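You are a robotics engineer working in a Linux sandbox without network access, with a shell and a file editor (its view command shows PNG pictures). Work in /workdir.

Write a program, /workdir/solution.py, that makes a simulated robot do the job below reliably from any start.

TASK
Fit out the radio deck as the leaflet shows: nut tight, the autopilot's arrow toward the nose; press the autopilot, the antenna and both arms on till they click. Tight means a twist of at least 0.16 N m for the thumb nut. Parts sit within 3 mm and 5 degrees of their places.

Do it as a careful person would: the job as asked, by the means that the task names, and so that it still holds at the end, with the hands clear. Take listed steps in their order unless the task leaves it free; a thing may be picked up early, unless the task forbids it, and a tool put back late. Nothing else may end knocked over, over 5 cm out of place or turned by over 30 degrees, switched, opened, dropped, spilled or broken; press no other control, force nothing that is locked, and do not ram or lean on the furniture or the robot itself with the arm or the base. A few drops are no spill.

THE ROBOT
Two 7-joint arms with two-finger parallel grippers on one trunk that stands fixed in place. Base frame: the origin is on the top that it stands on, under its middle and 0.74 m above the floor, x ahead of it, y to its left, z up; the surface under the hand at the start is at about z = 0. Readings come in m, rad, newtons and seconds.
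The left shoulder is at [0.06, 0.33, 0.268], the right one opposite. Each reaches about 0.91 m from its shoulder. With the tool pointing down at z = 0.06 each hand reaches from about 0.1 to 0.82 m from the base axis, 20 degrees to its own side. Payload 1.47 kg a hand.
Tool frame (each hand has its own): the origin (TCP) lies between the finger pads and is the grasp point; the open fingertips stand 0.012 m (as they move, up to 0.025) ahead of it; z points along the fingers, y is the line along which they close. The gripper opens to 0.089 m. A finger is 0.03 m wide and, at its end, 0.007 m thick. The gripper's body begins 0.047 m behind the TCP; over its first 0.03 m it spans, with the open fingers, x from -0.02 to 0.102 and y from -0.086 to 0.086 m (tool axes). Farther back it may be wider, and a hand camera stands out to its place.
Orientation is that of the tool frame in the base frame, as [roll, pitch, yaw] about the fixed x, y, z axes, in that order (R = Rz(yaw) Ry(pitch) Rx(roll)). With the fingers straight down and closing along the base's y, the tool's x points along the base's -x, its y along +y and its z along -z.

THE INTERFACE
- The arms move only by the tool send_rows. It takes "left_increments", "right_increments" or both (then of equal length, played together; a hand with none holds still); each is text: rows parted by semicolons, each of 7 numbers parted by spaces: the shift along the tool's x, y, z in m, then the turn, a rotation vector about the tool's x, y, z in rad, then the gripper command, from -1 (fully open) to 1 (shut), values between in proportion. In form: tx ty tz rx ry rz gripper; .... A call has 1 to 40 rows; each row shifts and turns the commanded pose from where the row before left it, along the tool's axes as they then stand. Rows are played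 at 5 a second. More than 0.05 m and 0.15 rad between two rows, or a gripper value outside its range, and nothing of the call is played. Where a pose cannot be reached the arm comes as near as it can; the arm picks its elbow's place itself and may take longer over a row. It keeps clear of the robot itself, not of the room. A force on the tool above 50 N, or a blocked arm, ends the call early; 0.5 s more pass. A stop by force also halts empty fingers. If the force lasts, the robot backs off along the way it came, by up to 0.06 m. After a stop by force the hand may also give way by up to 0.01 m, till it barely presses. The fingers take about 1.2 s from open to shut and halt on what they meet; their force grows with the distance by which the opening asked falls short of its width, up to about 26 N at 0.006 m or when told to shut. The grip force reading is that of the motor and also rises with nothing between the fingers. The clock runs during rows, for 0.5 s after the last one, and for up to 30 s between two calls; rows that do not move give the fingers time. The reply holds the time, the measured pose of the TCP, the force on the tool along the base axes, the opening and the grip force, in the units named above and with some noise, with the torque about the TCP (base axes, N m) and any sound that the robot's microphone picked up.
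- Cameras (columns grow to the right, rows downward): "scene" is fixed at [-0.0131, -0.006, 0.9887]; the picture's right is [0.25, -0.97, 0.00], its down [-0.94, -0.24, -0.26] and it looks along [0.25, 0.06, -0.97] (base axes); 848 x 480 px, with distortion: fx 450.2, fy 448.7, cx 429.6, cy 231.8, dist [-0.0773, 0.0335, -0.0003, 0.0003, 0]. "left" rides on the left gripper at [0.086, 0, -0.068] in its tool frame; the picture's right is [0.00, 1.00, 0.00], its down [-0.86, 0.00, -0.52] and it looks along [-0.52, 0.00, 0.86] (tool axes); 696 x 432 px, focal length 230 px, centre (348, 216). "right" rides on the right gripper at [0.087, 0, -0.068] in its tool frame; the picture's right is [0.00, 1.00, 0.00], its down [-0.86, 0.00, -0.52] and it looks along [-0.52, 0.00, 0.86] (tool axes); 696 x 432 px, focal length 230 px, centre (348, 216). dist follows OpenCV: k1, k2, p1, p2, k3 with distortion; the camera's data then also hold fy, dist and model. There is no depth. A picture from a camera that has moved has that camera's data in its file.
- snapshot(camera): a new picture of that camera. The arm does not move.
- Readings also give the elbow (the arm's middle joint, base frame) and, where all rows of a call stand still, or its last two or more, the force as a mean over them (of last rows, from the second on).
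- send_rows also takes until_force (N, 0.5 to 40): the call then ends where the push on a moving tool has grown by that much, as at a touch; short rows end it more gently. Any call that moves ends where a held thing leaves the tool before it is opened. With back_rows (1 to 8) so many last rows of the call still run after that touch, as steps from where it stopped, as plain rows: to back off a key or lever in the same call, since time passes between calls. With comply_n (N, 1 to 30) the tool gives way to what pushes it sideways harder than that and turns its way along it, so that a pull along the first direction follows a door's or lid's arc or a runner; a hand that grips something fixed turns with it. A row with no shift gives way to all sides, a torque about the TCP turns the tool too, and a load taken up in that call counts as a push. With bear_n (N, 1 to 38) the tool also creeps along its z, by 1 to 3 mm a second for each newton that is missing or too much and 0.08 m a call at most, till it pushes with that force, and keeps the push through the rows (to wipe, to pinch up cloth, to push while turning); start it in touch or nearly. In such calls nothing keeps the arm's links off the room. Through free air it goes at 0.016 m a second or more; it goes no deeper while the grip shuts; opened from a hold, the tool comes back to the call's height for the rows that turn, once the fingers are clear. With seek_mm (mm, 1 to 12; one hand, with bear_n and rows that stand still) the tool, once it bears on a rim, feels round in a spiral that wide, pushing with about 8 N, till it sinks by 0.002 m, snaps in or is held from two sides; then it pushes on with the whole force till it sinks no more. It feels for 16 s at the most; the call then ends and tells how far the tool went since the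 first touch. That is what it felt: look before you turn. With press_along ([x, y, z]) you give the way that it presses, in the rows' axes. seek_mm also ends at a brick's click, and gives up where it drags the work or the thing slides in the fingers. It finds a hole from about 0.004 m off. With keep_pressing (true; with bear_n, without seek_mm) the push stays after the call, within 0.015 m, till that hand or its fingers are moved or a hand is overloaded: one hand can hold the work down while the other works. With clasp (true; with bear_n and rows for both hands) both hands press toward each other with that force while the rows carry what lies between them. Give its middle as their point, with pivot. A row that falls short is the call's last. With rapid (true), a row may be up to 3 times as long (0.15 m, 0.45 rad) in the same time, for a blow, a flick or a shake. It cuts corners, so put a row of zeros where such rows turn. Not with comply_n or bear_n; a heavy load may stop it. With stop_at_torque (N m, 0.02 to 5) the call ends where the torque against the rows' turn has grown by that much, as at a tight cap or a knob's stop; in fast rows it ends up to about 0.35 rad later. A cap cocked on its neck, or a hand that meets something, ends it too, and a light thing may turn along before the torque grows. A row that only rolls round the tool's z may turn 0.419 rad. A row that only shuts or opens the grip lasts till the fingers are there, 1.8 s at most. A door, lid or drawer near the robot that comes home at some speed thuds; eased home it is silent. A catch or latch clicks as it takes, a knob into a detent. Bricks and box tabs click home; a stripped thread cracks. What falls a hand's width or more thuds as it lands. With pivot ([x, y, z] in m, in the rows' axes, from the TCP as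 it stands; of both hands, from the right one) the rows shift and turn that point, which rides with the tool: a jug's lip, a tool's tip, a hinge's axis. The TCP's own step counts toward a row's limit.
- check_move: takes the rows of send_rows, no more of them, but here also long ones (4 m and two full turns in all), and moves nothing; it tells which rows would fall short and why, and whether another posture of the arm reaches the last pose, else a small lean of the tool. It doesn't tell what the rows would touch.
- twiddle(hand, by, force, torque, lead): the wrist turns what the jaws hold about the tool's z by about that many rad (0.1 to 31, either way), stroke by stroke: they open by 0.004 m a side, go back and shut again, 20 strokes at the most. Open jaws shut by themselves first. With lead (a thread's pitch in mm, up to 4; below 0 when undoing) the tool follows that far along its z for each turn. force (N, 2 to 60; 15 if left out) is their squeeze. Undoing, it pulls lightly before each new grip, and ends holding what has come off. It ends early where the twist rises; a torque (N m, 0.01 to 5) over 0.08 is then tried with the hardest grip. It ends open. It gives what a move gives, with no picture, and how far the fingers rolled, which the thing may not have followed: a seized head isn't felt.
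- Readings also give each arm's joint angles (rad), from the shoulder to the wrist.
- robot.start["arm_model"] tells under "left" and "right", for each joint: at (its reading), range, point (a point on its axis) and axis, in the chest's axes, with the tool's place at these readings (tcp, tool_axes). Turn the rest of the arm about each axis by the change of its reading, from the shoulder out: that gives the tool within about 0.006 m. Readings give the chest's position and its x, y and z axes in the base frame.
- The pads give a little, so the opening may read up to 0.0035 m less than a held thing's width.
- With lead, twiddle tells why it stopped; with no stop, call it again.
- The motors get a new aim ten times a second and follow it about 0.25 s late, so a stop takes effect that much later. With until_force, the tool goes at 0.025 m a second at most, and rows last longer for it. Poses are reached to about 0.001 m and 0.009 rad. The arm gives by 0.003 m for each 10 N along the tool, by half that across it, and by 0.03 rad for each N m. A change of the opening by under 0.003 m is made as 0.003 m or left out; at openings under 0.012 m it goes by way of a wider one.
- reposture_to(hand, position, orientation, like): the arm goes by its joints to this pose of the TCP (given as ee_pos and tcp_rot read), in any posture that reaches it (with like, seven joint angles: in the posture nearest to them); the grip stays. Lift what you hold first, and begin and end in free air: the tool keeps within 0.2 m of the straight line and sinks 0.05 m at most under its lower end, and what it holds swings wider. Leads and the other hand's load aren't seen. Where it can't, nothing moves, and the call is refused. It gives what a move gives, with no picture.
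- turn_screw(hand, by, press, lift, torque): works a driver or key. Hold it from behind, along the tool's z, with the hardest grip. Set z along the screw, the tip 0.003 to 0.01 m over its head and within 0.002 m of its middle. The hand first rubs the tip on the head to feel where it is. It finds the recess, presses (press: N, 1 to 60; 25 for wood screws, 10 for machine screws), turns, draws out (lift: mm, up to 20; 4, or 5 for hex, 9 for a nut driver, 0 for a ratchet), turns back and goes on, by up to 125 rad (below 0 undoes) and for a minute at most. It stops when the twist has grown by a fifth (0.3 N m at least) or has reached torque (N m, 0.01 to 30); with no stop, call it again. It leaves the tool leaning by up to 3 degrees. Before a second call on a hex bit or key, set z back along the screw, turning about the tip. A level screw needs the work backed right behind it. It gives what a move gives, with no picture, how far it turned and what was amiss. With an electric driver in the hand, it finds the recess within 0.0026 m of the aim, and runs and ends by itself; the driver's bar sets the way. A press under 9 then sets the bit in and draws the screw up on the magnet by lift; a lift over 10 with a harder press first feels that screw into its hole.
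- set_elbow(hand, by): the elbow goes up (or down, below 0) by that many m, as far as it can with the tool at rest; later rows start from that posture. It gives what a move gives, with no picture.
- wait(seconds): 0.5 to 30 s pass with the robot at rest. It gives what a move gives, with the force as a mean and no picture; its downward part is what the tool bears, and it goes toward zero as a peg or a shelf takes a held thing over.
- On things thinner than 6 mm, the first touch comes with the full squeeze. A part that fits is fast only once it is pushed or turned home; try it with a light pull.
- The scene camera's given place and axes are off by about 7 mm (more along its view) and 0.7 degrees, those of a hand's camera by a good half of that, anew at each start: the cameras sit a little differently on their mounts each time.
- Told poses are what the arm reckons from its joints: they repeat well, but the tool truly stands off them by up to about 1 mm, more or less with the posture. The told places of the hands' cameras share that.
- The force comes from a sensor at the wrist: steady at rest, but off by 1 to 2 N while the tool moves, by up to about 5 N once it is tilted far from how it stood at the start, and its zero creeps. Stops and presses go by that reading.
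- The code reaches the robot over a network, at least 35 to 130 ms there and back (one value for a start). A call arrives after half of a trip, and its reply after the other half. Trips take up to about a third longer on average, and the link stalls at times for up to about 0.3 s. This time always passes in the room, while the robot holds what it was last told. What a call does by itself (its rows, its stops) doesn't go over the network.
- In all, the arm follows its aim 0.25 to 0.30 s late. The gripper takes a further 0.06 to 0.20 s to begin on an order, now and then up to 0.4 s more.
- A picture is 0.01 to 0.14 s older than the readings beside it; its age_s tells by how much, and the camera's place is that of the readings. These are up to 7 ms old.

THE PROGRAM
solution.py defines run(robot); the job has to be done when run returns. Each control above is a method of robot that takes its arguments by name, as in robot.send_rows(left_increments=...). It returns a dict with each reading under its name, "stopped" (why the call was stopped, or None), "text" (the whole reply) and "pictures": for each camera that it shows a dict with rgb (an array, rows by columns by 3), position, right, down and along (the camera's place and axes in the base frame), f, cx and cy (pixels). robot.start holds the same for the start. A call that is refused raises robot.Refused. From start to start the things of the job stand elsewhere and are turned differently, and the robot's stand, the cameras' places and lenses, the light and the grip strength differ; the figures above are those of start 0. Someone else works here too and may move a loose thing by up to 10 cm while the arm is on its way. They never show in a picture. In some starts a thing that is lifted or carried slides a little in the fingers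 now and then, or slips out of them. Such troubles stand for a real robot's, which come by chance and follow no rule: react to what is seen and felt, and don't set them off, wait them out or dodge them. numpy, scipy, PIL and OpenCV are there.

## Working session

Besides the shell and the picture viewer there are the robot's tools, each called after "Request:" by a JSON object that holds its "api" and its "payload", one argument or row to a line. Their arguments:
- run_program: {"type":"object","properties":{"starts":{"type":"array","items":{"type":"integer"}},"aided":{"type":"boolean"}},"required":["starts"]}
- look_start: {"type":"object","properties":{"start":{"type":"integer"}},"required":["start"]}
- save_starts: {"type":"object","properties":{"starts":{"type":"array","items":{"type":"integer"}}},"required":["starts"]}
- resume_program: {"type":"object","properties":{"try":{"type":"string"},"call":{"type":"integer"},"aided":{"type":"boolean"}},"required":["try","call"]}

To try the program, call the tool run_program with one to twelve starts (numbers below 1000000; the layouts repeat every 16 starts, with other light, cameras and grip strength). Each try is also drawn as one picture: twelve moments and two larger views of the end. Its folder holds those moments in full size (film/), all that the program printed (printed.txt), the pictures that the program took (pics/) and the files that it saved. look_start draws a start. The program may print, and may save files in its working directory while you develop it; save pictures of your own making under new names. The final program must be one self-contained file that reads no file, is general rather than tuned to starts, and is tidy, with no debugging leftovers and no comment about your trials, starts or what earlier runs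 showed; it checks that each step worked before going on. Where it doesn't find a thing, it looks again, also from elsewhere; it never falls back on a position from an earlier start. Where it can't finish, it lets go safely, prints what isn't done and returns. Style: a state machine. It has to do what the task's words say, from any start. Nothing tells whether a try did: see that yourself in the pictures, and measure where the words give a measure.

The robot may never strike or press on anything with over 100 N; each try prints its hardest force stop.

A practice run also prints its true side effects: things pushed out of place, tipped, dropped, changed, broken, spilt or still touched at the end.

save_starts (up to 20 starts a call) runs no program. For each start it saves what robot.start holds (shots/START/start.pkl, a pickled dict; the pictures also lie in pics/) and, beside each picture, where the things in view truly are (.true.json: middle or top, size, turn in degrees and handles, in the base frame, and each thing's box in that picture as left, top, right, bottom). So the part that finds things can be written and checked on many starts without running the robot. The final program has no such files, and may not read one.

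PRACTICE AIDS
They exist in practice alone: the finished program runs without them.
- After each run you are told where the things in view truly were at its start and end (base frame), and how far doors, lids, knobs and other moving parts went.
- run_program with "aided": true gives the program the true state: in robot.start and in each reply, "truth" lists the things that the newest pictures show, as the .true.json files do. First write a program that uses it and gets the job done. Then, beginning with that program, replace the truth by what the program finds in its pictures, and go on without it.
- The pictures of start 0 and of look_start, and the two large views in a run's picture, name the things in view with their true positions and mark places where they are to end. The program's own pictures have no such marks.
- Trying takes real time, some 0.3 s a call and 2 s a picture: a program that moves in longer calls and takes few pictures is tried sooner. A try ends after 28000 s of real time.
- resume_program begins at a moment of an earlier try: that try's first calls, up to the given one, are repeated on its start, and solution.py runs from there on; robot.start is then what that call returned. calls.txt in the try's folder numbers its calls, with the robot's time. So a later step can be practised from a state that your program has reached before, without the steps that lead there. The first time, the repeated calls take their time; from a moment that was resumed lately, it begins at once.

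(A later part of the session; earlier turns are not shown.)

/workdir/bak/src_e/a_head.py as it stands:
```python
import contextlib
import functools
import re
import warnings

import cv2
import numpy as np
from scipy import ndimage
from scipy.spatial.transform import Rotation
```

```bash
cd /workdir; wc -l src/*.py; cat mkpre; cat /tmp/pre.py
```

```text
    11 src/a_head.py
   193 src/b_geom.py
   188 src/c_things.py
   120 src/d_view.py
   121 src/e_edges.py
   190 src/f_arm.py
   174 src/g_find.py
   186 src/h_room.py
   270 src/i_plan.py
   169 src/j_eyes.py
   402 src/k_job.py
  2024 total
#!/usr/bin/env python3
# mkpre RUN START CALL [state [one]] : /tmp/pre.py (if not empty) runs first
import json,sys,os
a=sys.argv; src=open('/tmp/pre.py').read()
pre=('globals().update(j=j,robot=robot)\ndef _f():\n'+''.join('    '+l+'\n' for l in src.splitlines())+'_f()\n') if src.strip() else ''
json.dump(dict(run=int(a[1]),start=int(a[2]),call=int(a[3]),pre=pre,state=a[4] if len(a)>4 else None,one=len(a)>5),open('/workdir/dev/resume.json','w'))
os.system('cd /workdir; ./py build.py dev dev/x_resume.py')
arm=j.left; j.arm=arm
def trial(thing,shift,force,step):
    j.thing=thing; pl=Planner(j.room,j.arms,thing,next(s for s in STEPS if s.kind is thing.kind))
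    before=thing.middle; shift=np.array(shift); j.touch(pl.touches(arm)[0])
    if force: arm.bear_down(force,int(np.linalg.norm(shift)/step),shift)
    else: arm.line(shifted(arm.aim,-Z*0.001),shifted(arm.aim,shift-Z*0.001),step=step)
    thing.lose(); arm.back_off(); j.locate()
    note('RESULT',thing.kind.name,force,step,mm(shift),mm(thing.middle-before))
t=j.thing; K=lambda k:next(x for x in j.room.loose if x.kind is k and not x.fixed)
trial(t,(0,0.03,0),2,0.004)
trial(t,(0,0.03,0),10,0.004)
trial(t,(-0.005,0.03,0),0,0.004)
trial(t,(-0.01,0.03,0),4,0.0015)
trial(t,(-0.03,0,0),4,0.004)
trial(K(AUTOPILOT),(-0.03,0,0),4,0.004)
trial(K(BATTERY),(0,-0.03,0),4,0.004)
```

```bash
cd /workdir; cat src/a_head.py src/b_geom.py src/c_things.py
```

```text
import contextlib
import functools
import itertools
import re
import warnings

import cv2
import numpy as np
from scipy import ndimage
from scipy.spatial.transform import Rotation

# ---------------------------------------------------------------- geometry

X, Y, Z = np.eye(3)
rad = np.radians


def unit(v):
    return np.asarray(v, float) / np.linalg.norm(v)


def skew(v):
    return np.array([[0, -v[2], v[1]], [v[2], 0, -v[0]], [-v[1], v[0], 0]])


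def turn(vector):
    """Rotation matrix of a rotation vector."""
    angle = np.linalg.norm(vector)
    if angle < 1e-12:
        return np.eye(3)
    k = skew(np.asarray(vector) / angle)
    return np.eye(3) + np.sin(angle) * k + (1 - np.cos(angle)) * k @ k


def turn_vector(matrix):
    return Rotation.from_matrix(matrix).as_rotvec()


def pose(place=(0, 0, 0), axes=None):
    t = np.eye(4)
    t[:3, 3] = place
    if axes is not None:
        t[:3, :3] = axes
    return t


def flat_pose(x, y, yaw, z=0.0):
    return pose((x, y, z), turn(Z * yaw))


def twist(v):
    """Pose of three shifts and a rotation vector."""
    return pose(v[:3], turn(v[3:6]))


def inverse(t):
    return pose(-t[:3, :3].T @ t[:3, 3], t[:3, :3].T)


def apply(t, points):
    return np.asarray(points) @ t[:3, :3].T + t[:3, 3]


def shifted(t, by):
    return pose(by) @ t


def wrap(angle):
    return (angle + np.pi) % (2 * np.pi) - np.pi


def angle_between(a, b):
    return float(np.arccos(np.clip(unit(a) @ unit(b), -1, 1)))


def apart(a, b, point=(0, 0, 0)):
    """How far a point lies apart in two poses, and the angle between them."""
    return np.linalg.norm(apply(a, point) - apply(b, point)), np.linalg.norm(turn_vector(a[:3, :3].T @ b[:3, :3]))


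def rectangle(sx, sy, cx=0.0, cy=0.0):
    return np.array([(-1, -1), (1, -1), (1, 1), (-1, 1)]) * (sx / 2, sy / 2) + (cx, cy)


def circle(diameter, cx=0.0, cy=0.0, sides=20):
    a = np.arange(sides) * 2 * np.pi / sides
    return np.c_[np.cos(a), np.sin(a)] * diameter / 2 * 1.008 + (cx, cy)


class Solid:
    """A convex body of one colour through outlines at given heights, in mm; a mark is a thin patch on a face."""

    def __init__(self, colour, layers, axes=(0, 1, 2), mark=False):
        rings = np.array([np.c_[outline, np.full(len(outline), z)] for outline, z in layers]) / 1000
        self.rings = rings[:, :, np.argsort(axes)]
        self.colour, self.mark = colour, mark
        self.corners = self.rings.reshape(-1, 3)
        low, high = self.rings[:-1], self.rings[1:]
        sides = np.cross(np.roll(high, -1, 1) - low, high - np.roll(low, -1, 1))
        lids = [np.cross(r - r.mean(0), np.roll(r, -1, 0) - r.mean(0)).sum(0) for r in self.rings[[0, -1]]]
        normals = np.vstack([sides.reshape(-1, 3), lids])
        anchors = np.vstack([low.reshape(-1, 3), self.rings[[0, -1], 0]])
        normals *= np.sign(((anchors - self.corners.mean(0)) * normals).sum(1))[:, None]
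        self.normals = normals / np.linalg.norm(normals, axis=1)[:, None]
        self.offsets = (self.normals * anchors).sum(1)
        count = self.rings.shape[1]
        walls = self.normals[:-2].reshape(-1, count, 3)
        bands = np.concatenate([np.tile(self.normals[-2], (1, count, 1)), walls, np.tile(self.normals[-1], (1, count, 1))])
        around = np.stack([self.rings, np.roll(self.rings, -1, 1), bands[:-1], bands[1:]], 2)
        upright = np.stack([low, high, walls, np.roll(walls, 1, 1)], 2)
        self.edges = around[-1] if mark else np.concatenate([around, upright]).reshape(-1, 4, 3)


def prism(colour, outline, z0, z1, axes=(0, 1, 2)):
    return Solid(colour, [(outline, z0), (outline, z1)], axes)


def mark(colour, outline, z, side=1, axes=(0, 1, 2)):
    return Solid(colour, [(outline, z - 0.05 * side), (outline, z + 0.05 * side)], axes, mark=True)


def block(colour, sx, sy, profile, cx=0.0, cy=0.0):
    """A box whose profile lists heights and how far the walls are drawn in there."""
    return Solid(colour, [(rectangle(sx - 2 * k, sy - 2 * k, cx, cy), z) for z, k in profile])


def lathe(colour, profile, cx=0.0, cy=0.0, sides=20):
    """A round body whose profile lists heights and diameters."""
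    return Solid(colour, [(circle(d, cx, cy, sides), z) for z, d in profile])


class Shape:
    """A union of convex solids."""

    def __init__(self, solids):
        self.solids = solids
        self.normals = np.vstack([s.normals for s in solids])
        self.offsets = np.concatenate([s.offsets for s in solids])
        counts = [len(s.offsets) for s in solids]
        self.first = np.cumsum([0] + counts[:-1])
        self.colours = np.array([s.colour for s in solids])
        self.edges = np.concatenate([s.edges for s in solids])
        self.corners = np.vstack([s.corners for s in solids if not s.mark] or [solids[0].corners])
        self.middle = (self.corners.min(0) + self.corners.max(0)) / 2
        self.radius = np.linalg.norm(self.corners - self.middle, axis=1).max()
        self.centres = np.array([s.corners.mean(0) for s in solids])
        self.radii = np.array([np.linalg.norm(s.corners - c, axis=1).max() for s, c in zip(solids, self.centres)])

    def cast(self, eye, rays):
        """First hits of rays from the eye: the multiple of each ray, the colour and the normal there."""
        depth = np.full(len(rays), np.inf)
        colour = np.full(len(rays), NOTHING)
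        normal = np.zeros((len(rays), 3))
        directions = rays / np.sqrt((rays ** 2).sum(1))[:, None]

        def passing(index, centre, radius):
            tangent = ((centre - eye) ** 2).sum() - radius ** 2
            return index[directions[index] @ (centre - eye) > np.sqrt(tangent)] if tangent > 0 else index

        near = passing(np.arange(len(rays)), self.middle, self.radius)
        for solid, centre, radius in zip(self.solids, self.centres, self.radii):
            index = passing(near, centre, radius)
            if not len(index):
                continue
            slope = rays[index] @ solid.normals.T
            slope[slope == 0] = 1e-12
            t = (solid.offsets - solid.normals @ eye) / slope
            entries = np.where(slope < 0, t, -np.inf)
            enter = entries.max(1)
            hit = (enter < np.where(slope > 0, t, np.inf).min(1)) & (enter > 0) & (enter < depth[index])
            index = index[hit]
            depth[index], colour[index] = enter[hit], solid.colour
            normal[index] = solid.normals[entries[hit].argmax(1)]
        return depth, colour, normal

    def gap(self, points):
        """Distance of each point from the shape (a lower bound; below zero inside)."""
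        heights = points @ self.normals.T - self.offsets
        return np.maximum.reduceat(heights, self.first, axis=1).min(1)

    def skin(self, spacing):
        """Evenly spread points on the outside, with their normals (as long as the area that each stands for) and colours."""
        low, high = self.corners.min(0), self.corners.max(0)
        counts = np.maximum(np.round((high - low) / spacing), 2).astype(int)
        cell, pieces = (high - low) / counts, []
        for axis in range(3):
            lines = [[self.middle[k]] if k == axis else low[k] + cell[k] * (np.arange(counts[k]) + 0.5) for k in range(3)]
            grid = np.stack(np.meshgrid(*lines), -1).reshape(-1, 3)
            for side in (-50, 50):
                eye = self.middle + side * np.eye(3)[axis]
                depth, colour, normal = self.cast(eye, grid - eye)
                hit = np.isfinite(depth) & (np.abs(normal).argmax(1) == axis)
                area = cell.prod() / cell[axis] / np.abs(normal[hit, axis])
                pieces.append((eye + depth[hit, None] * (grid[hit] - eye), normal[hit] * area[:, None], colour[hit]))
        return [np.concatenate(column) for column in zip(*pieces)]

    def cloud(self):
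        """Points on the faces and edges, dense enough to keep a finger out."""
        spacing = 0.015 if self.radius > 0.2 else 0.004
        lines = [np.linspace(a, b, int(2 * np.linalg.norm(b - a) / spacing) + 2)
                 for s in self.solids if not s.mark for a, b in s.edges[:, :2]]
        points = np.vstack([self.skin(spacing)[0], *lines])
        return points[np.unique(np.round(points / (0.35 * spacing)), axis=0, return_index=True)[1]]
# ---------------------------------------------------------------- the things, in mm

# Each colour is told relative to the table's, in logarithms: brightness, red against blue and green against magenta.
NOTHING, UNKNOWN, TABLE, BROWN, PAPER, WOOD, CHAR, GREY, SKY, BLUE, RED, ORANGE, BLACK, WHITE, STEEL, GOLD = range(16)
TONES = np.array([  # mean, spread
    [(0, 0, 0), (9, 9, 9)], [(-1, 0, 0), (9, 9, 9)],
    [(-0.05, 0, 0), (0.22, 0.022, 0.01)], [(-0.3, 0.56, 0), (0.15, 0.05, 0.02)],
    [(0.25, 0.09, -0.03), (0.22, 0.03, 0.015)], [(0.15, 0.34, 0.04), (0.2, 0.045, 0.018)],
    [(-1.2, 0.15, 0), (0.4, 0.18, 0.04)], [(-0.65, -0.03, -0.05), (0.32, 0.04, 0.017)],
    [(-0.55, -0.85, -0.03), (0.2, 0.13, 0.035)], [(-0.75, -0.6, -0.1), (0.35, 0.17, 0.03)],
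    [(-0.7, 1.15, -0.45), (0.45, 0.4, 0.15)], [(-0.45, 0.85, -0.08), (0.45, 0.27, 0.045)],
    [(-0.95, 0.01, -0.04), (0.38, 0.04, 0.02)], [(0.28, 0.055, -0.032), (0.28, 0.035, 0.015)],
    [(-0.05, 0.13, -0.02), (0.3, 0.09, 0.025)], [(-0.25, 0.65, 0.1), (0.4, 0.3, 0.1)]])
TONE_OF_LOGS = np.array([(1 / 3, 1, -0.5), (1 / 3, 0, 1), (1 / 3, -1, -0.5)], np.float32)
PALETTE = 125 * np.exp(TONES[:, 0] @ np.linalg.inv(TONE_OF_LOGS))

DECK_TOP = 34.7
SLOTS, STUD_X, SPLINE_X, AUTOPILOT_Y, BATTERY_Y, SOCKET_Y = (28, -28), -9, 10, 84, 144, 202


def cradle(y, length, width, height):
    """Two U-shaped walls on the deck that face each other."""
    outlines = [rectangle(4, width, s * (length - 4) / 2, y) for s in (-1, 1)]
    outlines += [rectangle(15, 4, s * (length - 15) / 2, y + r * (width - 4) / 2) for s in (-1, 1) for r in (-1, 1)]
    return [prism(GREY, outline, DECK_TOP, DECK_TOP + height) for outline in outlines]


def deck_shape():
    """The origin lies on the table between the slots, y points to the nose and x to the splines' side."""
    top = DECK_TOP
    outline = np.array([(-48, -55), (48, -55), (48, 190), (34, 230), (-34, 230), (-48, 190)])
    plate = prism(CHAR, outline, top - 4.8, top - 0.1)
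    plate.edges = plate.edges[:len(outline)]
    solids = [plate, mark(WOOD, outline, top - 0.1), prism(SKY, rectangle(44, 30, 0, AUTOPILOT_Y), top, top + 1.4),
              lathe(STEEL, [(top, 12), (top + 7.4, 12)], STUD_X), lathe(STEEL, [(top, 6), (top + 30.4, 6)], STUD_X, 0, 12),
              lathe(GREY, [(top, 25.7), (top + 2.3, 25.7)], 0, SOCKET_Y),
              lathe(GREY, [(top, 17.8), (top + 20.4, 17.8)], 0, SOCKET_Y), mark(BLACK, circle(10.1, 0, SOCKET_Y), top + 20.4)]
    solids += [mark(CHAR, rectangle(40.7, 20.7, 0, y), top) for y in SLOTS]
    for y in (-52, 57, 180):
        for support in (prism(UNKNOWN, rectangle(128, 18, 0, y), 0, 3), prism(CHAR, rectangle(95, 6, 0, y), 3, top - 4.8)):
            support.edges = support.edges[:0]
            solids.append(support)
    return Shape(solids + cradle(AUTOPILOT_Y, 58.8, 44.8, 6.2) + cradle(BATTERY_Y, 79, 43, 8.2))


def fingertip(opening):
    """How far the fingertips stand ahead of the TCP, in m."""
    return np.interp(opening, [0.011, 0.022, 0.033, 0.04, 0.056, 0.071, 0.089],
                     [0.0247, 0.0246, 0.0239, 0.0232, 0.0209, 0.017, 0.0113])


def gripper_shape(opening):
    """What a hand's camera sees of its own gripper, in the tool's frame."""
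    half, tip = opening * 500, fingertip(opening) * 1000

    def blade(x, end, r):
        return np.array([(-x, tip - 39), (x, tip - 39), (x, end - r), (x - r, end), (r - x, end), (-x, end - r)])

    layers = [(blade(14.8, tip - 0.5, 2), 0, 2), (blade(15.9, tip, 2), 2, 7.2), (blade(8.5, tip - 7, 4), 7.2, 14),
              (rectangle(30, 50, 0, tip - 62), 2, 42)]
    fingers = [prism(UNKNOWN, outline, s * (half + a), s * (half + b), (0, 2, 1)) for outline, a, b in layers for s in (-1, 1)]
    return Shape(fingers + [prism(UNKNOWN, rectangle(66, 130), -120, -47)])


def servo_shape():
    label = mark(WHITE, rectangle(30, 17, 0, 14), -10, -1, (0, 2, 1))
    return Shape([block(BLUE, 40, 20, [(0, 1.4), (1.4, 0), (35.4, 0), (36.3, 0.9)]), prism(BLUE, rectangle(54, 19), 26.2, 28.7),
                  lathe(BLUE, [(36.3, 13), (38.3, 13)], SPLINE_X),
                  lathe(GOLD, [(38.3, 5.4), (44, 5.4), (44.8, 4)], SPLINE_X, 0, 12), label])


def bar_shape():
    lips = [block(RED, 4, 13, [(0, 0.8), (0.8, 0), (6, 0)], s * 41) for s in (-1, 1)]
    hole = circle(6.6, sides=12)
    return Shape([prism(RED, rectangle(86, 13), 6, 12.8), mark(CHAR, hole, 12.8), mark(CHAR, hole, 6, -1), *lips])


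def nut_shape():
    return Shape([lathe(BLACK, [(0, 13), (0.6, 14), (9, 14)]), lathe(BLACK, [(9, 25.3), (20, 25.3)])])


def servo_arm_shape():
    plate = np.array([(-18, -3.5), (0, -6), (18, -3.5), (18, 3.5), (0, 6), (-18, 3.5)])
    return Shape([lathe(WHITE, [(0, 11), (0.5, 12), (6, 12)]), prism(WHITE, plate, 6, 10), mark(CHAR, circle(5.6, sides=12), 0, -1)])


def battery_shape():
    return Shape([block(ORANGE, 70, 34, [(0, 1.8), (1.8, 0), (18.2, 0), (20, 1.8)]), mark(GREY, rectangle(60, 27), 20)])


def autopilot_shape():
    arrow = [mark(WHITE, np.array([(-11.3, 1.5), (11.3, 1.5), (0, 14.5)]), 17), mark(WHITE, rectangle(9, 15, 0, -6), 17)]
    return Shape([block(BLACK, 50, 36, [(0, 1.3), (1.3, 0), (15.7, 0), (17, 1.3)]), *arrow])


def antenna_shape():
    return Shape([lathe(BLACK, [(0, 7.6), (1, 9.6), (44, 9.6)], sides=12),
                  lathe(WHITE, [(44, 37.8), (45.6, 42), (54.2, 42), (57.7, 37.2)], sides=24)])


def strip_shape():
    pegs = [lathe(GREY, [(8, 9), (13.9, 9)], x, 0, 12) for x in (-54, 0, 54)]
    return Shape([prism(GREY, rectangle(144, 40), 0, 8), *pegs])


def holder_shape():
    return Shape([lathe(GREY, [(0, 48), (3, 48)], sides=24), lathe(GREY, [(3, 17), (19.5, 17)])])


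def board_shape():
    """A leaflet that leans back; the origin is the middle of its foot and x points behind it."""
    return Shape([Solid(PAPER, [(rectangle(4, 420, 2), 0), (rectangle(4, 420, 137), 265)])])


class Kind:
    """A sort of thing.

    turns tells how often it looks the same in a turn about its z. downs are the directions that can point down while
    it lies on the table; let go with one of the tips pointing down, it topples onto its foot. A perch is a height at
    which it may be found upright but is not to be put. A pinch is two opposite flats for the jaws: the axis across
    them, their middle and the size of the box that they span.
    """

    def __init__(self, name, shape, colour, turns=1, downs=((0, 0, -1),), pinches=(), perch=None, tips=()):
        self.name, self.shape, self.colour = name, shape, colour
        self.symmetries = np.array([flat_pose(0, 0, 2 * np.pi * k / turns) for k in range(turns)])
        self.rests, self.tips = ([self.rest(down) for down in directions] for directions in (downs, tips))
        self.stances = self.rests if perch is None else [pose(Z * perch / 1000), *self.rests]
        self.pinches = [(axis, np.array(middle) / 1000, np.array(size) / 1000) for axis, middle, size in pinches]
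        self.skin = shape.skin(min(shape.radius / 7, 0.014))
        points, _, colours = self.skin
        self.anchor = points[colours == colour].mean(0)

    def rest(self, down):
        """The pose in which the thing lies on the table with that direction down."""
        across = np.cross(down, -Z)
        axes = turn((unit(across) if across.any() else Y) * angle_between(down, -Z))
        return pose(-Z * (self.shape.corners @ axes[2]).min(), axes)


class Thing:
    """One thing of a kind. Its pose is None while it is held or lost; then `near` is where to look for it first.

    It is sure once it has been seen well from close by. Its dead ends are poses in which no hand got at it.
    """

    def __init__(self, kind, place=None):
        self.kind, self.shape, self.pose = kind, kind.shape, place
        self.fixed, self.near, self.sure, self.dead_ends = kind not in LOOSE, None, False, []

    @property
    def middle(self):
        return apply(self.pose, self.shape.middle)

    def lose(self, near=None):
        self.near = self.middle if near is None else near
        self.pose, self.fixed, self.sure = None, False, False


FOOT, TOP, SIDES, ENDS = (0, 0, -1), (0, 0, 1), [(0, 1, 0), (0, -1, 0)], [(1, 0, 0), (-1, 0, 0)]
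DECK = Kind('deck', deck_shape(), WOOD)
BOARD = Kind('leaflet', board_shape(), PAPER)
STRIP = Kind('peg strip', strip_shape(), GREY, 2)
HOLDER = Kind('antenna holder', holder_shape(), GREY, 24)
SERVO = Kind('servo', servo_shape(), BLUE, 1, [FOOT, *SIDES, (25, 0, -7), (-25, 0, -7), (-8.5, 0, 27)],
             [(1, (0, 0, 18.4), (38, 20, 34)), (0, (0, 0, 27.45), (54, 18, 2))])
BAR = Kind('clamp bar', bar_shape(), RED, 2, [FOOT, SIDES[0], ENDS[0], TOP],
           [(1, (0, 0, 9.4), (84, 13, 6)), (2, (0, 0, 9.4), (76, 12, 6.8))])
NUT = Kind('thumb nut', nut_shape(), BLACK, 24, [FOOT, ENDS[0], (9, 0, -5.3), TOP],
           [(1, (0, 0, 14.5), (2, 25.3, 10)), (2, (0, 0, 10), (10, 10, 20)), (1, (0, 0, 4.5), (2, 14, 8))])
SERVO_ARM = Kind('servo arm', servo_arm_shape(), WHITE, 2, [FOOT, TOP, (0.14, 1, 0), (-0.14, 1, 0)],
                 [(1, (0, 0, 5.2), (2, 12, 9.2)), (2, (0, 0, 5), (8, 8, 10)), (0, (0, 0, 8), (36, 6.5, 3.5))], perch=14,
                 tips=[(0, 0.27, -1), (0, 0.5, -1), (1, 0, -0.27), (1, 0, -0.03)])
BATTERY = Kind('battery', battery_shape(), ORANGE, 2, [FOOT, SIDES[0], ENDS[0], TOP],
               [(1, (0, 0, 10), (68, 34, 16.4)), (0, (0, 0, 10), (70, 32, 16.4))])
AUTOPILOT = Kind('autopilot', autopilot_shape(), BLACK, 1, [FOOT, *SIDES, *ENDS, TOP],
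                 [(1, (0, 0, 8.5), (48, 36, 14.4)), (0, (0, 0, 8.5), (50, 34, 14.4))])
ANTENNA = Kind('antenna', antenna_shape(), WHITE, 24, [ENDS[0], (45, 0, -16.8), TOP],
               [(1, (0, 0, 49.9), (2, 42, 8.6)), (2, (12, 0, 50.85), (12, 16, 13.7))], perch=0)
LOOSE = [STRIP, BATTERY, BAR, SERVO, SERVO, ANTENNA, AUTOPILOT, HOLDER, SERVO_ARM, SERVO_ARM, NUT]


def stand_shape(shoulders):
    """The arms' bases and the camera's mast."""
    solids = [lathe(UNKNOWN, [(0, 70), (900, 70)], sides=12), lathe(UNKNOWN, [(0, 120), (45, 120)], sides=12)]
    for x, y, z in np.array(shoulders) * 1000:
        solids += [lathe(UNKNOWN, [(0, 130), (15, 130)], x, y, 12), lathe(UNKNOWN, [(0, 100), (z, 100)], x, y, 12)]
    return Shape(solids)
```

```bash
cd /workdir; cat src/d_view.py src/e_edges.py
```

```text
# ---------------------------------------------------------------- pictures

def camera_pose(picture):
    return pose(picture['position'], turn(turn_vector(np.c_[picture['right'], picture['down'], picture['along']])))


class View:
    """A picture of a hand's camera, and what is known to stand in it."""

    def __init__(self, picture, arm):
        self.rgb = picture['rgb'].astype(np.float32)
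        self.f, self.centre = picture['f'], np.array([picture['cx'], picture['cy']]) - 0.5
        self.told, self.arm, self.gripper = camera_pose(picture), arm, gripper_shape(arm.opening)
        self.tool = self.told @ inverse(arm.mount)
        grey = self.rgb.mean(2)
        self.size = np.array(grey.shape[::-1])
        self.grain = max(0.6, 1.5 * np.median(np.abs(grey - cv2.blur(grey, (3, 3)))))
        self.coarse_rays = self.rays(np.mgrid[0:self.size[1]:2, 0:self.size[0]:2][::-1].reshape(2, -1).T + 0.5)
        self.layers = {}
        self.expect([])
        self.likeness = self.compare_colours()

    @property
    def pose(self):
        return self.told @ self.arm.mount_error

    def project(self, points):
        return points[..., :2] / np.maximum(points[..., 2:], 1e-3) * self.f + self.centre

    def rays(self, pixels):
        return np.c_[(pixels - self.centre) / self.f, np.ones(len(pixels))]

    def inside(self, pixels, margin):
        return ((pixels > margin) & (pixels < self.size - 1 - margin)).all(-1)

    def sample(self, pixels):
        return cv2.remap(self.rgb, pixels.astype(np.float32), None, cv2.INTER_CUBIC, borderMode=cv2.BORDER_REPLICATE)

    def compare_colours(self):
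        """For each colour and pixel, 1 where no other colour fits better, falling to 0."""
        smooth = cv2.GaussianBlur(self.rgb, (0, 0), 0.7) + 8
        tones = np.log(smooth) @ TONE_OF_LOGS
        ground = apply(self.pose, self.coarse_rays * np.minimum(self.depth, 9)[:, None])
        bench = (self.backdrop == TABLE) & (np.abs(ground[:, 0] - 0.28) < 0.2) & (np.abs(ground[:, 1] - 0.2) < 0.5)
        samples = tones[::2, ::2].reshape(-1, 3)[bench]
        table = np.median(samples, 0) if self.arm.table_tone is None else self.arm.table_tone
        for _ in range(3):
            alike = samples[(np.abs(samples - table) < (0.6, 0.04, 0.02)).all(1)]
            table = np.median(alike, 0) if len(alike) > 1000 else table
        if self.arm.table_tone is None:
            self.arm.table_tone = table
        noise = np.array([0, 0.5, 0.4], np.float32) * np.float32(self.grain) / smooth.mean(2, keepdims=True)
        odds = []
        for mean, spread in TONES[TABLE:].astype(np.float32):
            variance = spread ** 2 + noise ** 2
            distance = ((tones - (table + mean)) ** 2 / variance) @ np.ones(3, np.float32)
            odds.append(-3.5 * np.log1p(distance / 4) - 0.5 * np.log(variance[..., 0] * variance[..., 1] * variance[..., 2]))
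        odds = np.array(odds)
        likeness = np.clip(1.15 + (odds - np.maximum(odds.max(0), 2)) / 3.5, 0, 1)
        return np.concatenate([np.ones_like(likeness[:2]), likeness]).astype(np.float16)

    def expect(self, things):
        """Lets the picture's backdrop be the table, the gripper and these things."""
        sink = -self.coarse_rays @ self.pose[2, :3]
        self.depth = np.where(sink > 1e-3, self.pose[2, 3] / np.maximum(sink, 1e-3), np.inf)
        self.backdrop = np.where(sink > 1e-3, TABLE, NOTHING)
        self.scene = []
        self.add(self.gripper, self.tool)
        for thing in things:
            self.add(thing.shape, thing.pose)

    def add(self, shape, place):
        t = inverse(self.pose) @ place
        key = shape, t.tobytes()
        if key not in self.layers:
            depth, colour, _ = shape.cast(inverse(t)[:3, 3], self.coarse_rays @ t[:3, :3])
            hit = np.flatnonzero(np.isfinite(depth))
            self.layers[key] = hit, depth[hit], colour[hit]
        hit, depth, colour = self.layers[key]
        nearer = depth < self.depth[hit]
        if nearer.any():
            self.depth[hit[nearer]], self.backdrop[hit[nearer]] = depth[nearer], colour[nearer]
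            self.scene.append((shape, t))

    def behind(self, points):
        """For points in the camera's frame: their pixels, the backdrop's colour there and whether they are in sight."""
        pixels = self.project(points)
        column, row = np.moveaxis(np.clip(pixels + 0.5, 0, self.size - 1).astype(int), -1, 0)
        cell = row // 2 * (self.size[0] // 2) + column // 2
        in_sight = self.inside(pixels, 1) & (points[..., 2] > 0.02) & (points[..., 2] * 0.98 - 0.002 < self.depth[cell])
        return row, column, self.backdrop[cell], in_sight

    def evidence(self, points, colours):
        """How much better these colours explain the picture at the points than the backdrop does, and what is in sight."""
        row, column, backdrop, in_sight = self.behind(points)
        rival = np.maximum(self.likeness[backdrop, row, column].astype(np.float32), 0.35)
        return (self.likeness[colours, row, column] - rival) * in_sight, in_sight

    def rate(self, skin, places):
        """The evidence, in pixels, for a thing with this skin at each of the places."""
        points, normals, colours = skin
        t = (inverse(self.pose) @ places).astype(np.float32)
        axes = t[:, :3, :3].transpose(0, 2, 1)
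        seen = points.astype(np.float32) @ axes + t[:, None, :3, 3]
        area = -np.einsum('nmk,nmk->nm', normals.astype(np.float32) @ axes, seen) / np.maximum(seen[..., 2], 0.02) ** 3
        return (self.evidence(seen, colours)[0] * np.maximum(area, 0)).sum(1) * self.f ** 2

    def weigh(self, shape, place):
        """The same, pixel by pixel, for one place; also how many pixels are in sight and how many there could be."""
        t = inverse(self.pose) @ place
        corners = self.project(apply(t, shape.corners))
        low, high = np.maximum(corners.min(0), -100), np.minimum(corners.max(0), self.size + 100)
        if (high <= low).any() or apply(t, shape.middle)[2] < 0.03:
            return np.zeros(3)
        stride = int(np.sqrt((high - low).prod() / 4000)) + 1
        rays = self.rays(np.mgrid[int(low[0]):high[0] + 1:stride, int(low[1]):high[1] + 1:stride].reshape(2, -1).T)
        depth, colour, _ = cast_scene([(shape, t)], rays)
        hit = np.isfinite(depth)
        gain, in_sight = self.evidence(rays[hit] * depth[hit, None], colour[hit])
        return np.array([gain.sum(), in_sight.sum(), hit.sum()]) * stride ** 2
# ---------------------------------------------------------------- fitting shapes to the edges in pictures

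def cast_scene(scene, rays):
    """Casts rays from the origin at a list of (shape, pose in the camera's frame)."""
    depth, colour, normal = np.full(len(rays), np.inf), np.full(len(rays), NOTHING), np.zeros((len(rays), 3))
    for shape, t in scene:
        d, c, n = shape.cast(-t[:3, :3].T @ t[:3, 3], rays @ t[:3, :3])
        nearer = d < depth
        depth[nearer], colour[nearer], normal[nearer] = d[nearer], c[nearer], n[nearer] @ t[:3, :3].T
    return depth, colour, normal


class Outline:
    """Points on the edges of a shape that a picture should show, and where the picture has those edges."""

    def __init__(self, view, shape, t, others=(), spacing=3.0):
        self.view = view
        a, b, na, nb = shape.edges.transpose(1, 0, 2)
        eye = -t[:3, :3].T @ t[:3, 3]
        front_a, front_b = ((eye - a) * na).sum(1) > 0, ((eye - a) * nb).sum(1) > 0
        ca, cb = apply(t, a), apply(t, b)
        use = (front_a != front_b) | (front_a & ((na * nb).sum(1) < 0.5))
        use = np.flatnonzero(use & (ca[:, 2] > 0.01) & (cb[:, 2] > 0.01))
        lengths = np.minimum(np.linalg.norm(view.project(ca[use]) - view.project(cb[use]), axis=1), 900)
        ends = np.cumsum(lengths)
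        at = np.arange(spacing / 2, ends[-1] if len(ends) else 0, spacing)
        k = np.searchsorted(ends, at)
        self.edge, self.share = use[k], ((ends[k] - at) / lengths[k])[:, None]
        self.points = self.on(shape)
        seen = apply(t, self.points)
        self.pixels = view.project(seen)
        tangent = view.project(seen + 1e-3 * (cb - ca)[self.edge]) - self.pixels
        self.normals = tangent[:, ::-1] * (1, -1) / np.linalg.norm(tangent, axis=1)[:, None]
        self.keep(view.inside(self.pixels, 4))
        probes = self.pixels + np.array([-2.4, -0.3, 0.3, 2.4])[:, None, None] * self.normals
        depth, colour, normal = cast_scene([(shape, t), *others], view.rays(probes.reshape(-1, 2)))
        depth, colour, normal = np.minimum(depth, 9).reshape(4, -1), colour.reshape(4, -1), normal.reshape(4, -1, 3)
        own = apply(t, self.points)[:, 2]
        unhidden = np.maximum(depth[1], depth[2]) > own - 0.002
        unhidden &= np.minimum(depth[1], depth[2]) > own - 0.004
        step = np.abs(depth[1] - depth[2]) > 0.004
        crease = (normal[1] * normal[2]).sum(1) < 0.6
        alone = (colour[0] == colour[1]) & (colour[2] == colour[3]) & (colour != UNKNOWN).all(0)
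        self.contrast = PALETTE[colour[2]] - PALETTE[colour[1]]
        self.sides = colour[1:3].T
        self.keep(unhidden & alone & ((colour[1] != colour[2]) | step | crease))

    def on(self, shape):
        a, b = shape.edges[self.edge, 0], shape.edges[self.edge, 1]
        return a * self.share + b * (1 - self.share)

    def keep(self, mask):
        for name, value in list(vars(self).items()):
            if name != 'view':
                setattr(self, name, value[mask])

    def search(self, t, reach):
        """Looks across each edge, within reach (pixels) of where the pose t puts it, for the picture's edge."""
        pixels = self.view.project(apply(t, self.points))
        if not len(pixels):
            self.found, self.weights = pixels, np.zeros(0)
            return
        steps = np.arange(-reach - 1.5, reach + 1.6, 0.5)
        tangents = self.normals[:, ::-1] * (1, -1)
        line = pixels[:, None] + steps[:, None] * self.normals[:, None]
        profile = sum(self.view.sample(line + k * tangents[:, None]) for k in (-1, 0, 1)) / 3
        slope = (profile[:, 4:] + profile[:, 3:-1] - profile[:, 1:-3] - profile[:, :-4]) / 3
        steps = steps[2:-2]
        strength = np.linalg.norm(slope, axis=2)
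        size = np.linalg.norm(self.contrast, axis=1)
        agreement = (slope * self.contrast[:, None]).sum(2) / (strength * size[:, None] + 1e-6)
        known = (size > 45) & (self.sides != NOTHING).all(1)
        liking = np.where(known[:, None], np.clip(0.45 + agreement, 0.08, 1), np.clip(0.85 + 0.3 * agreement, 0, 1))
        peak = (strength[:, 1:-1] >= strength[:, :-2]) & (strength[:, 1:-1] > strength[:, 2:])
        merit = np.sqrt(strength) * liking * np.exp(-0.5 * (steps / (0.7 * reach + 0.5)) ** 2)
        best = (merit[:, 1:-1] * peak).argmax(1)
        rows = np.arange(len(best))
        low, top, high = (strength[rows, best + k] for k in range(3))
        offset = steps[best + 1] + 0.25 * np.clip((high - low) / np.maximum(2 * top - low - high, 1e-6), -1, 1)
        self.found = pixels + offset[:, None] * self.normals
        clarity = np.maximum(top - 1.5 * self.view.grain, 0)
        self.weights = peak[rows, best] * liking[rows, best + 1] * clarity / (clarity + 4 * self.view.grain)

    def misses(self, t, points=None):
        seen = self.view.project(apply(t, self.points if points is None else points))
        return ((seen - self.found) * self.normals).sum(1)

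    def support(self, t):
        """How many points on the edges between different colours the picture bears out, and how many there are."""
        plain = self.sides[:, 0] != self.sides[:, 1]
        good = (np.abs(self.misses(t)) < 1.0) & (self.weights > 0.15)
        return good[plain].sum(), plain.sum()


def fit(targets, spread, reaches, spacing=3.0):
    """Finds the parameters with which shapes lie on the edges of pictures.

    Each target is (view, shape, placing, others): placing(parameters) is the shape's pose in the camera's frame and
    others(parameters) what else stands there. The parameters are expected to be zero, give or take the spread.
    Returns them, their covariance and each target's support (good points, all points).
    """
    spread = np.asarray(spread, float)
    x = np.zeros(len(spread))
    nudges = np.eye(len(x)) * 1e-5
    for k, reach in enumerate(reaches):
        if k < 2 or k == len(reaches) - 2:
            outlines = [Outline(view, shape, placing(x), others(x), spacing) for view, shape, placing, others in targets]
        slopes = []
        for outline, (_, _, placing, _) in zip(outlines, targets):
            outline.search(placing(x), reach)
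            base = outline.misses(placing(x))
            slopes.append(np.column_stack([base] + [(outline.misses(placing(x + n)) - base) / 1e-5 for n in nudges]))
        slopes, sure = np.vstack(slopes), np.concatenate([o.weights for o in outlines])
        base, jacobian = slopes[:, 0], slopes[:, 1:]
        step = np.zeros(len(x))
        for width in np.geomspace(reach, max(0.25 * reach, 0.45), 6):
            weights = sure / (1 + ((base + jacobian @ step) / width) ** 2) ** 2
            normal = jacobian.T @ (weights[:, None] * jacobian) + np.diag(spread ** -2)
            step = -np.linalg.solve(normal, jacobian.T @ (weights * base) + x / spread ** 2)
        x = x + step
    return x, np.linalg.inv(normal), np.array([o.support(t[2](x)) for o, t in zip(outlines, targets)])
```

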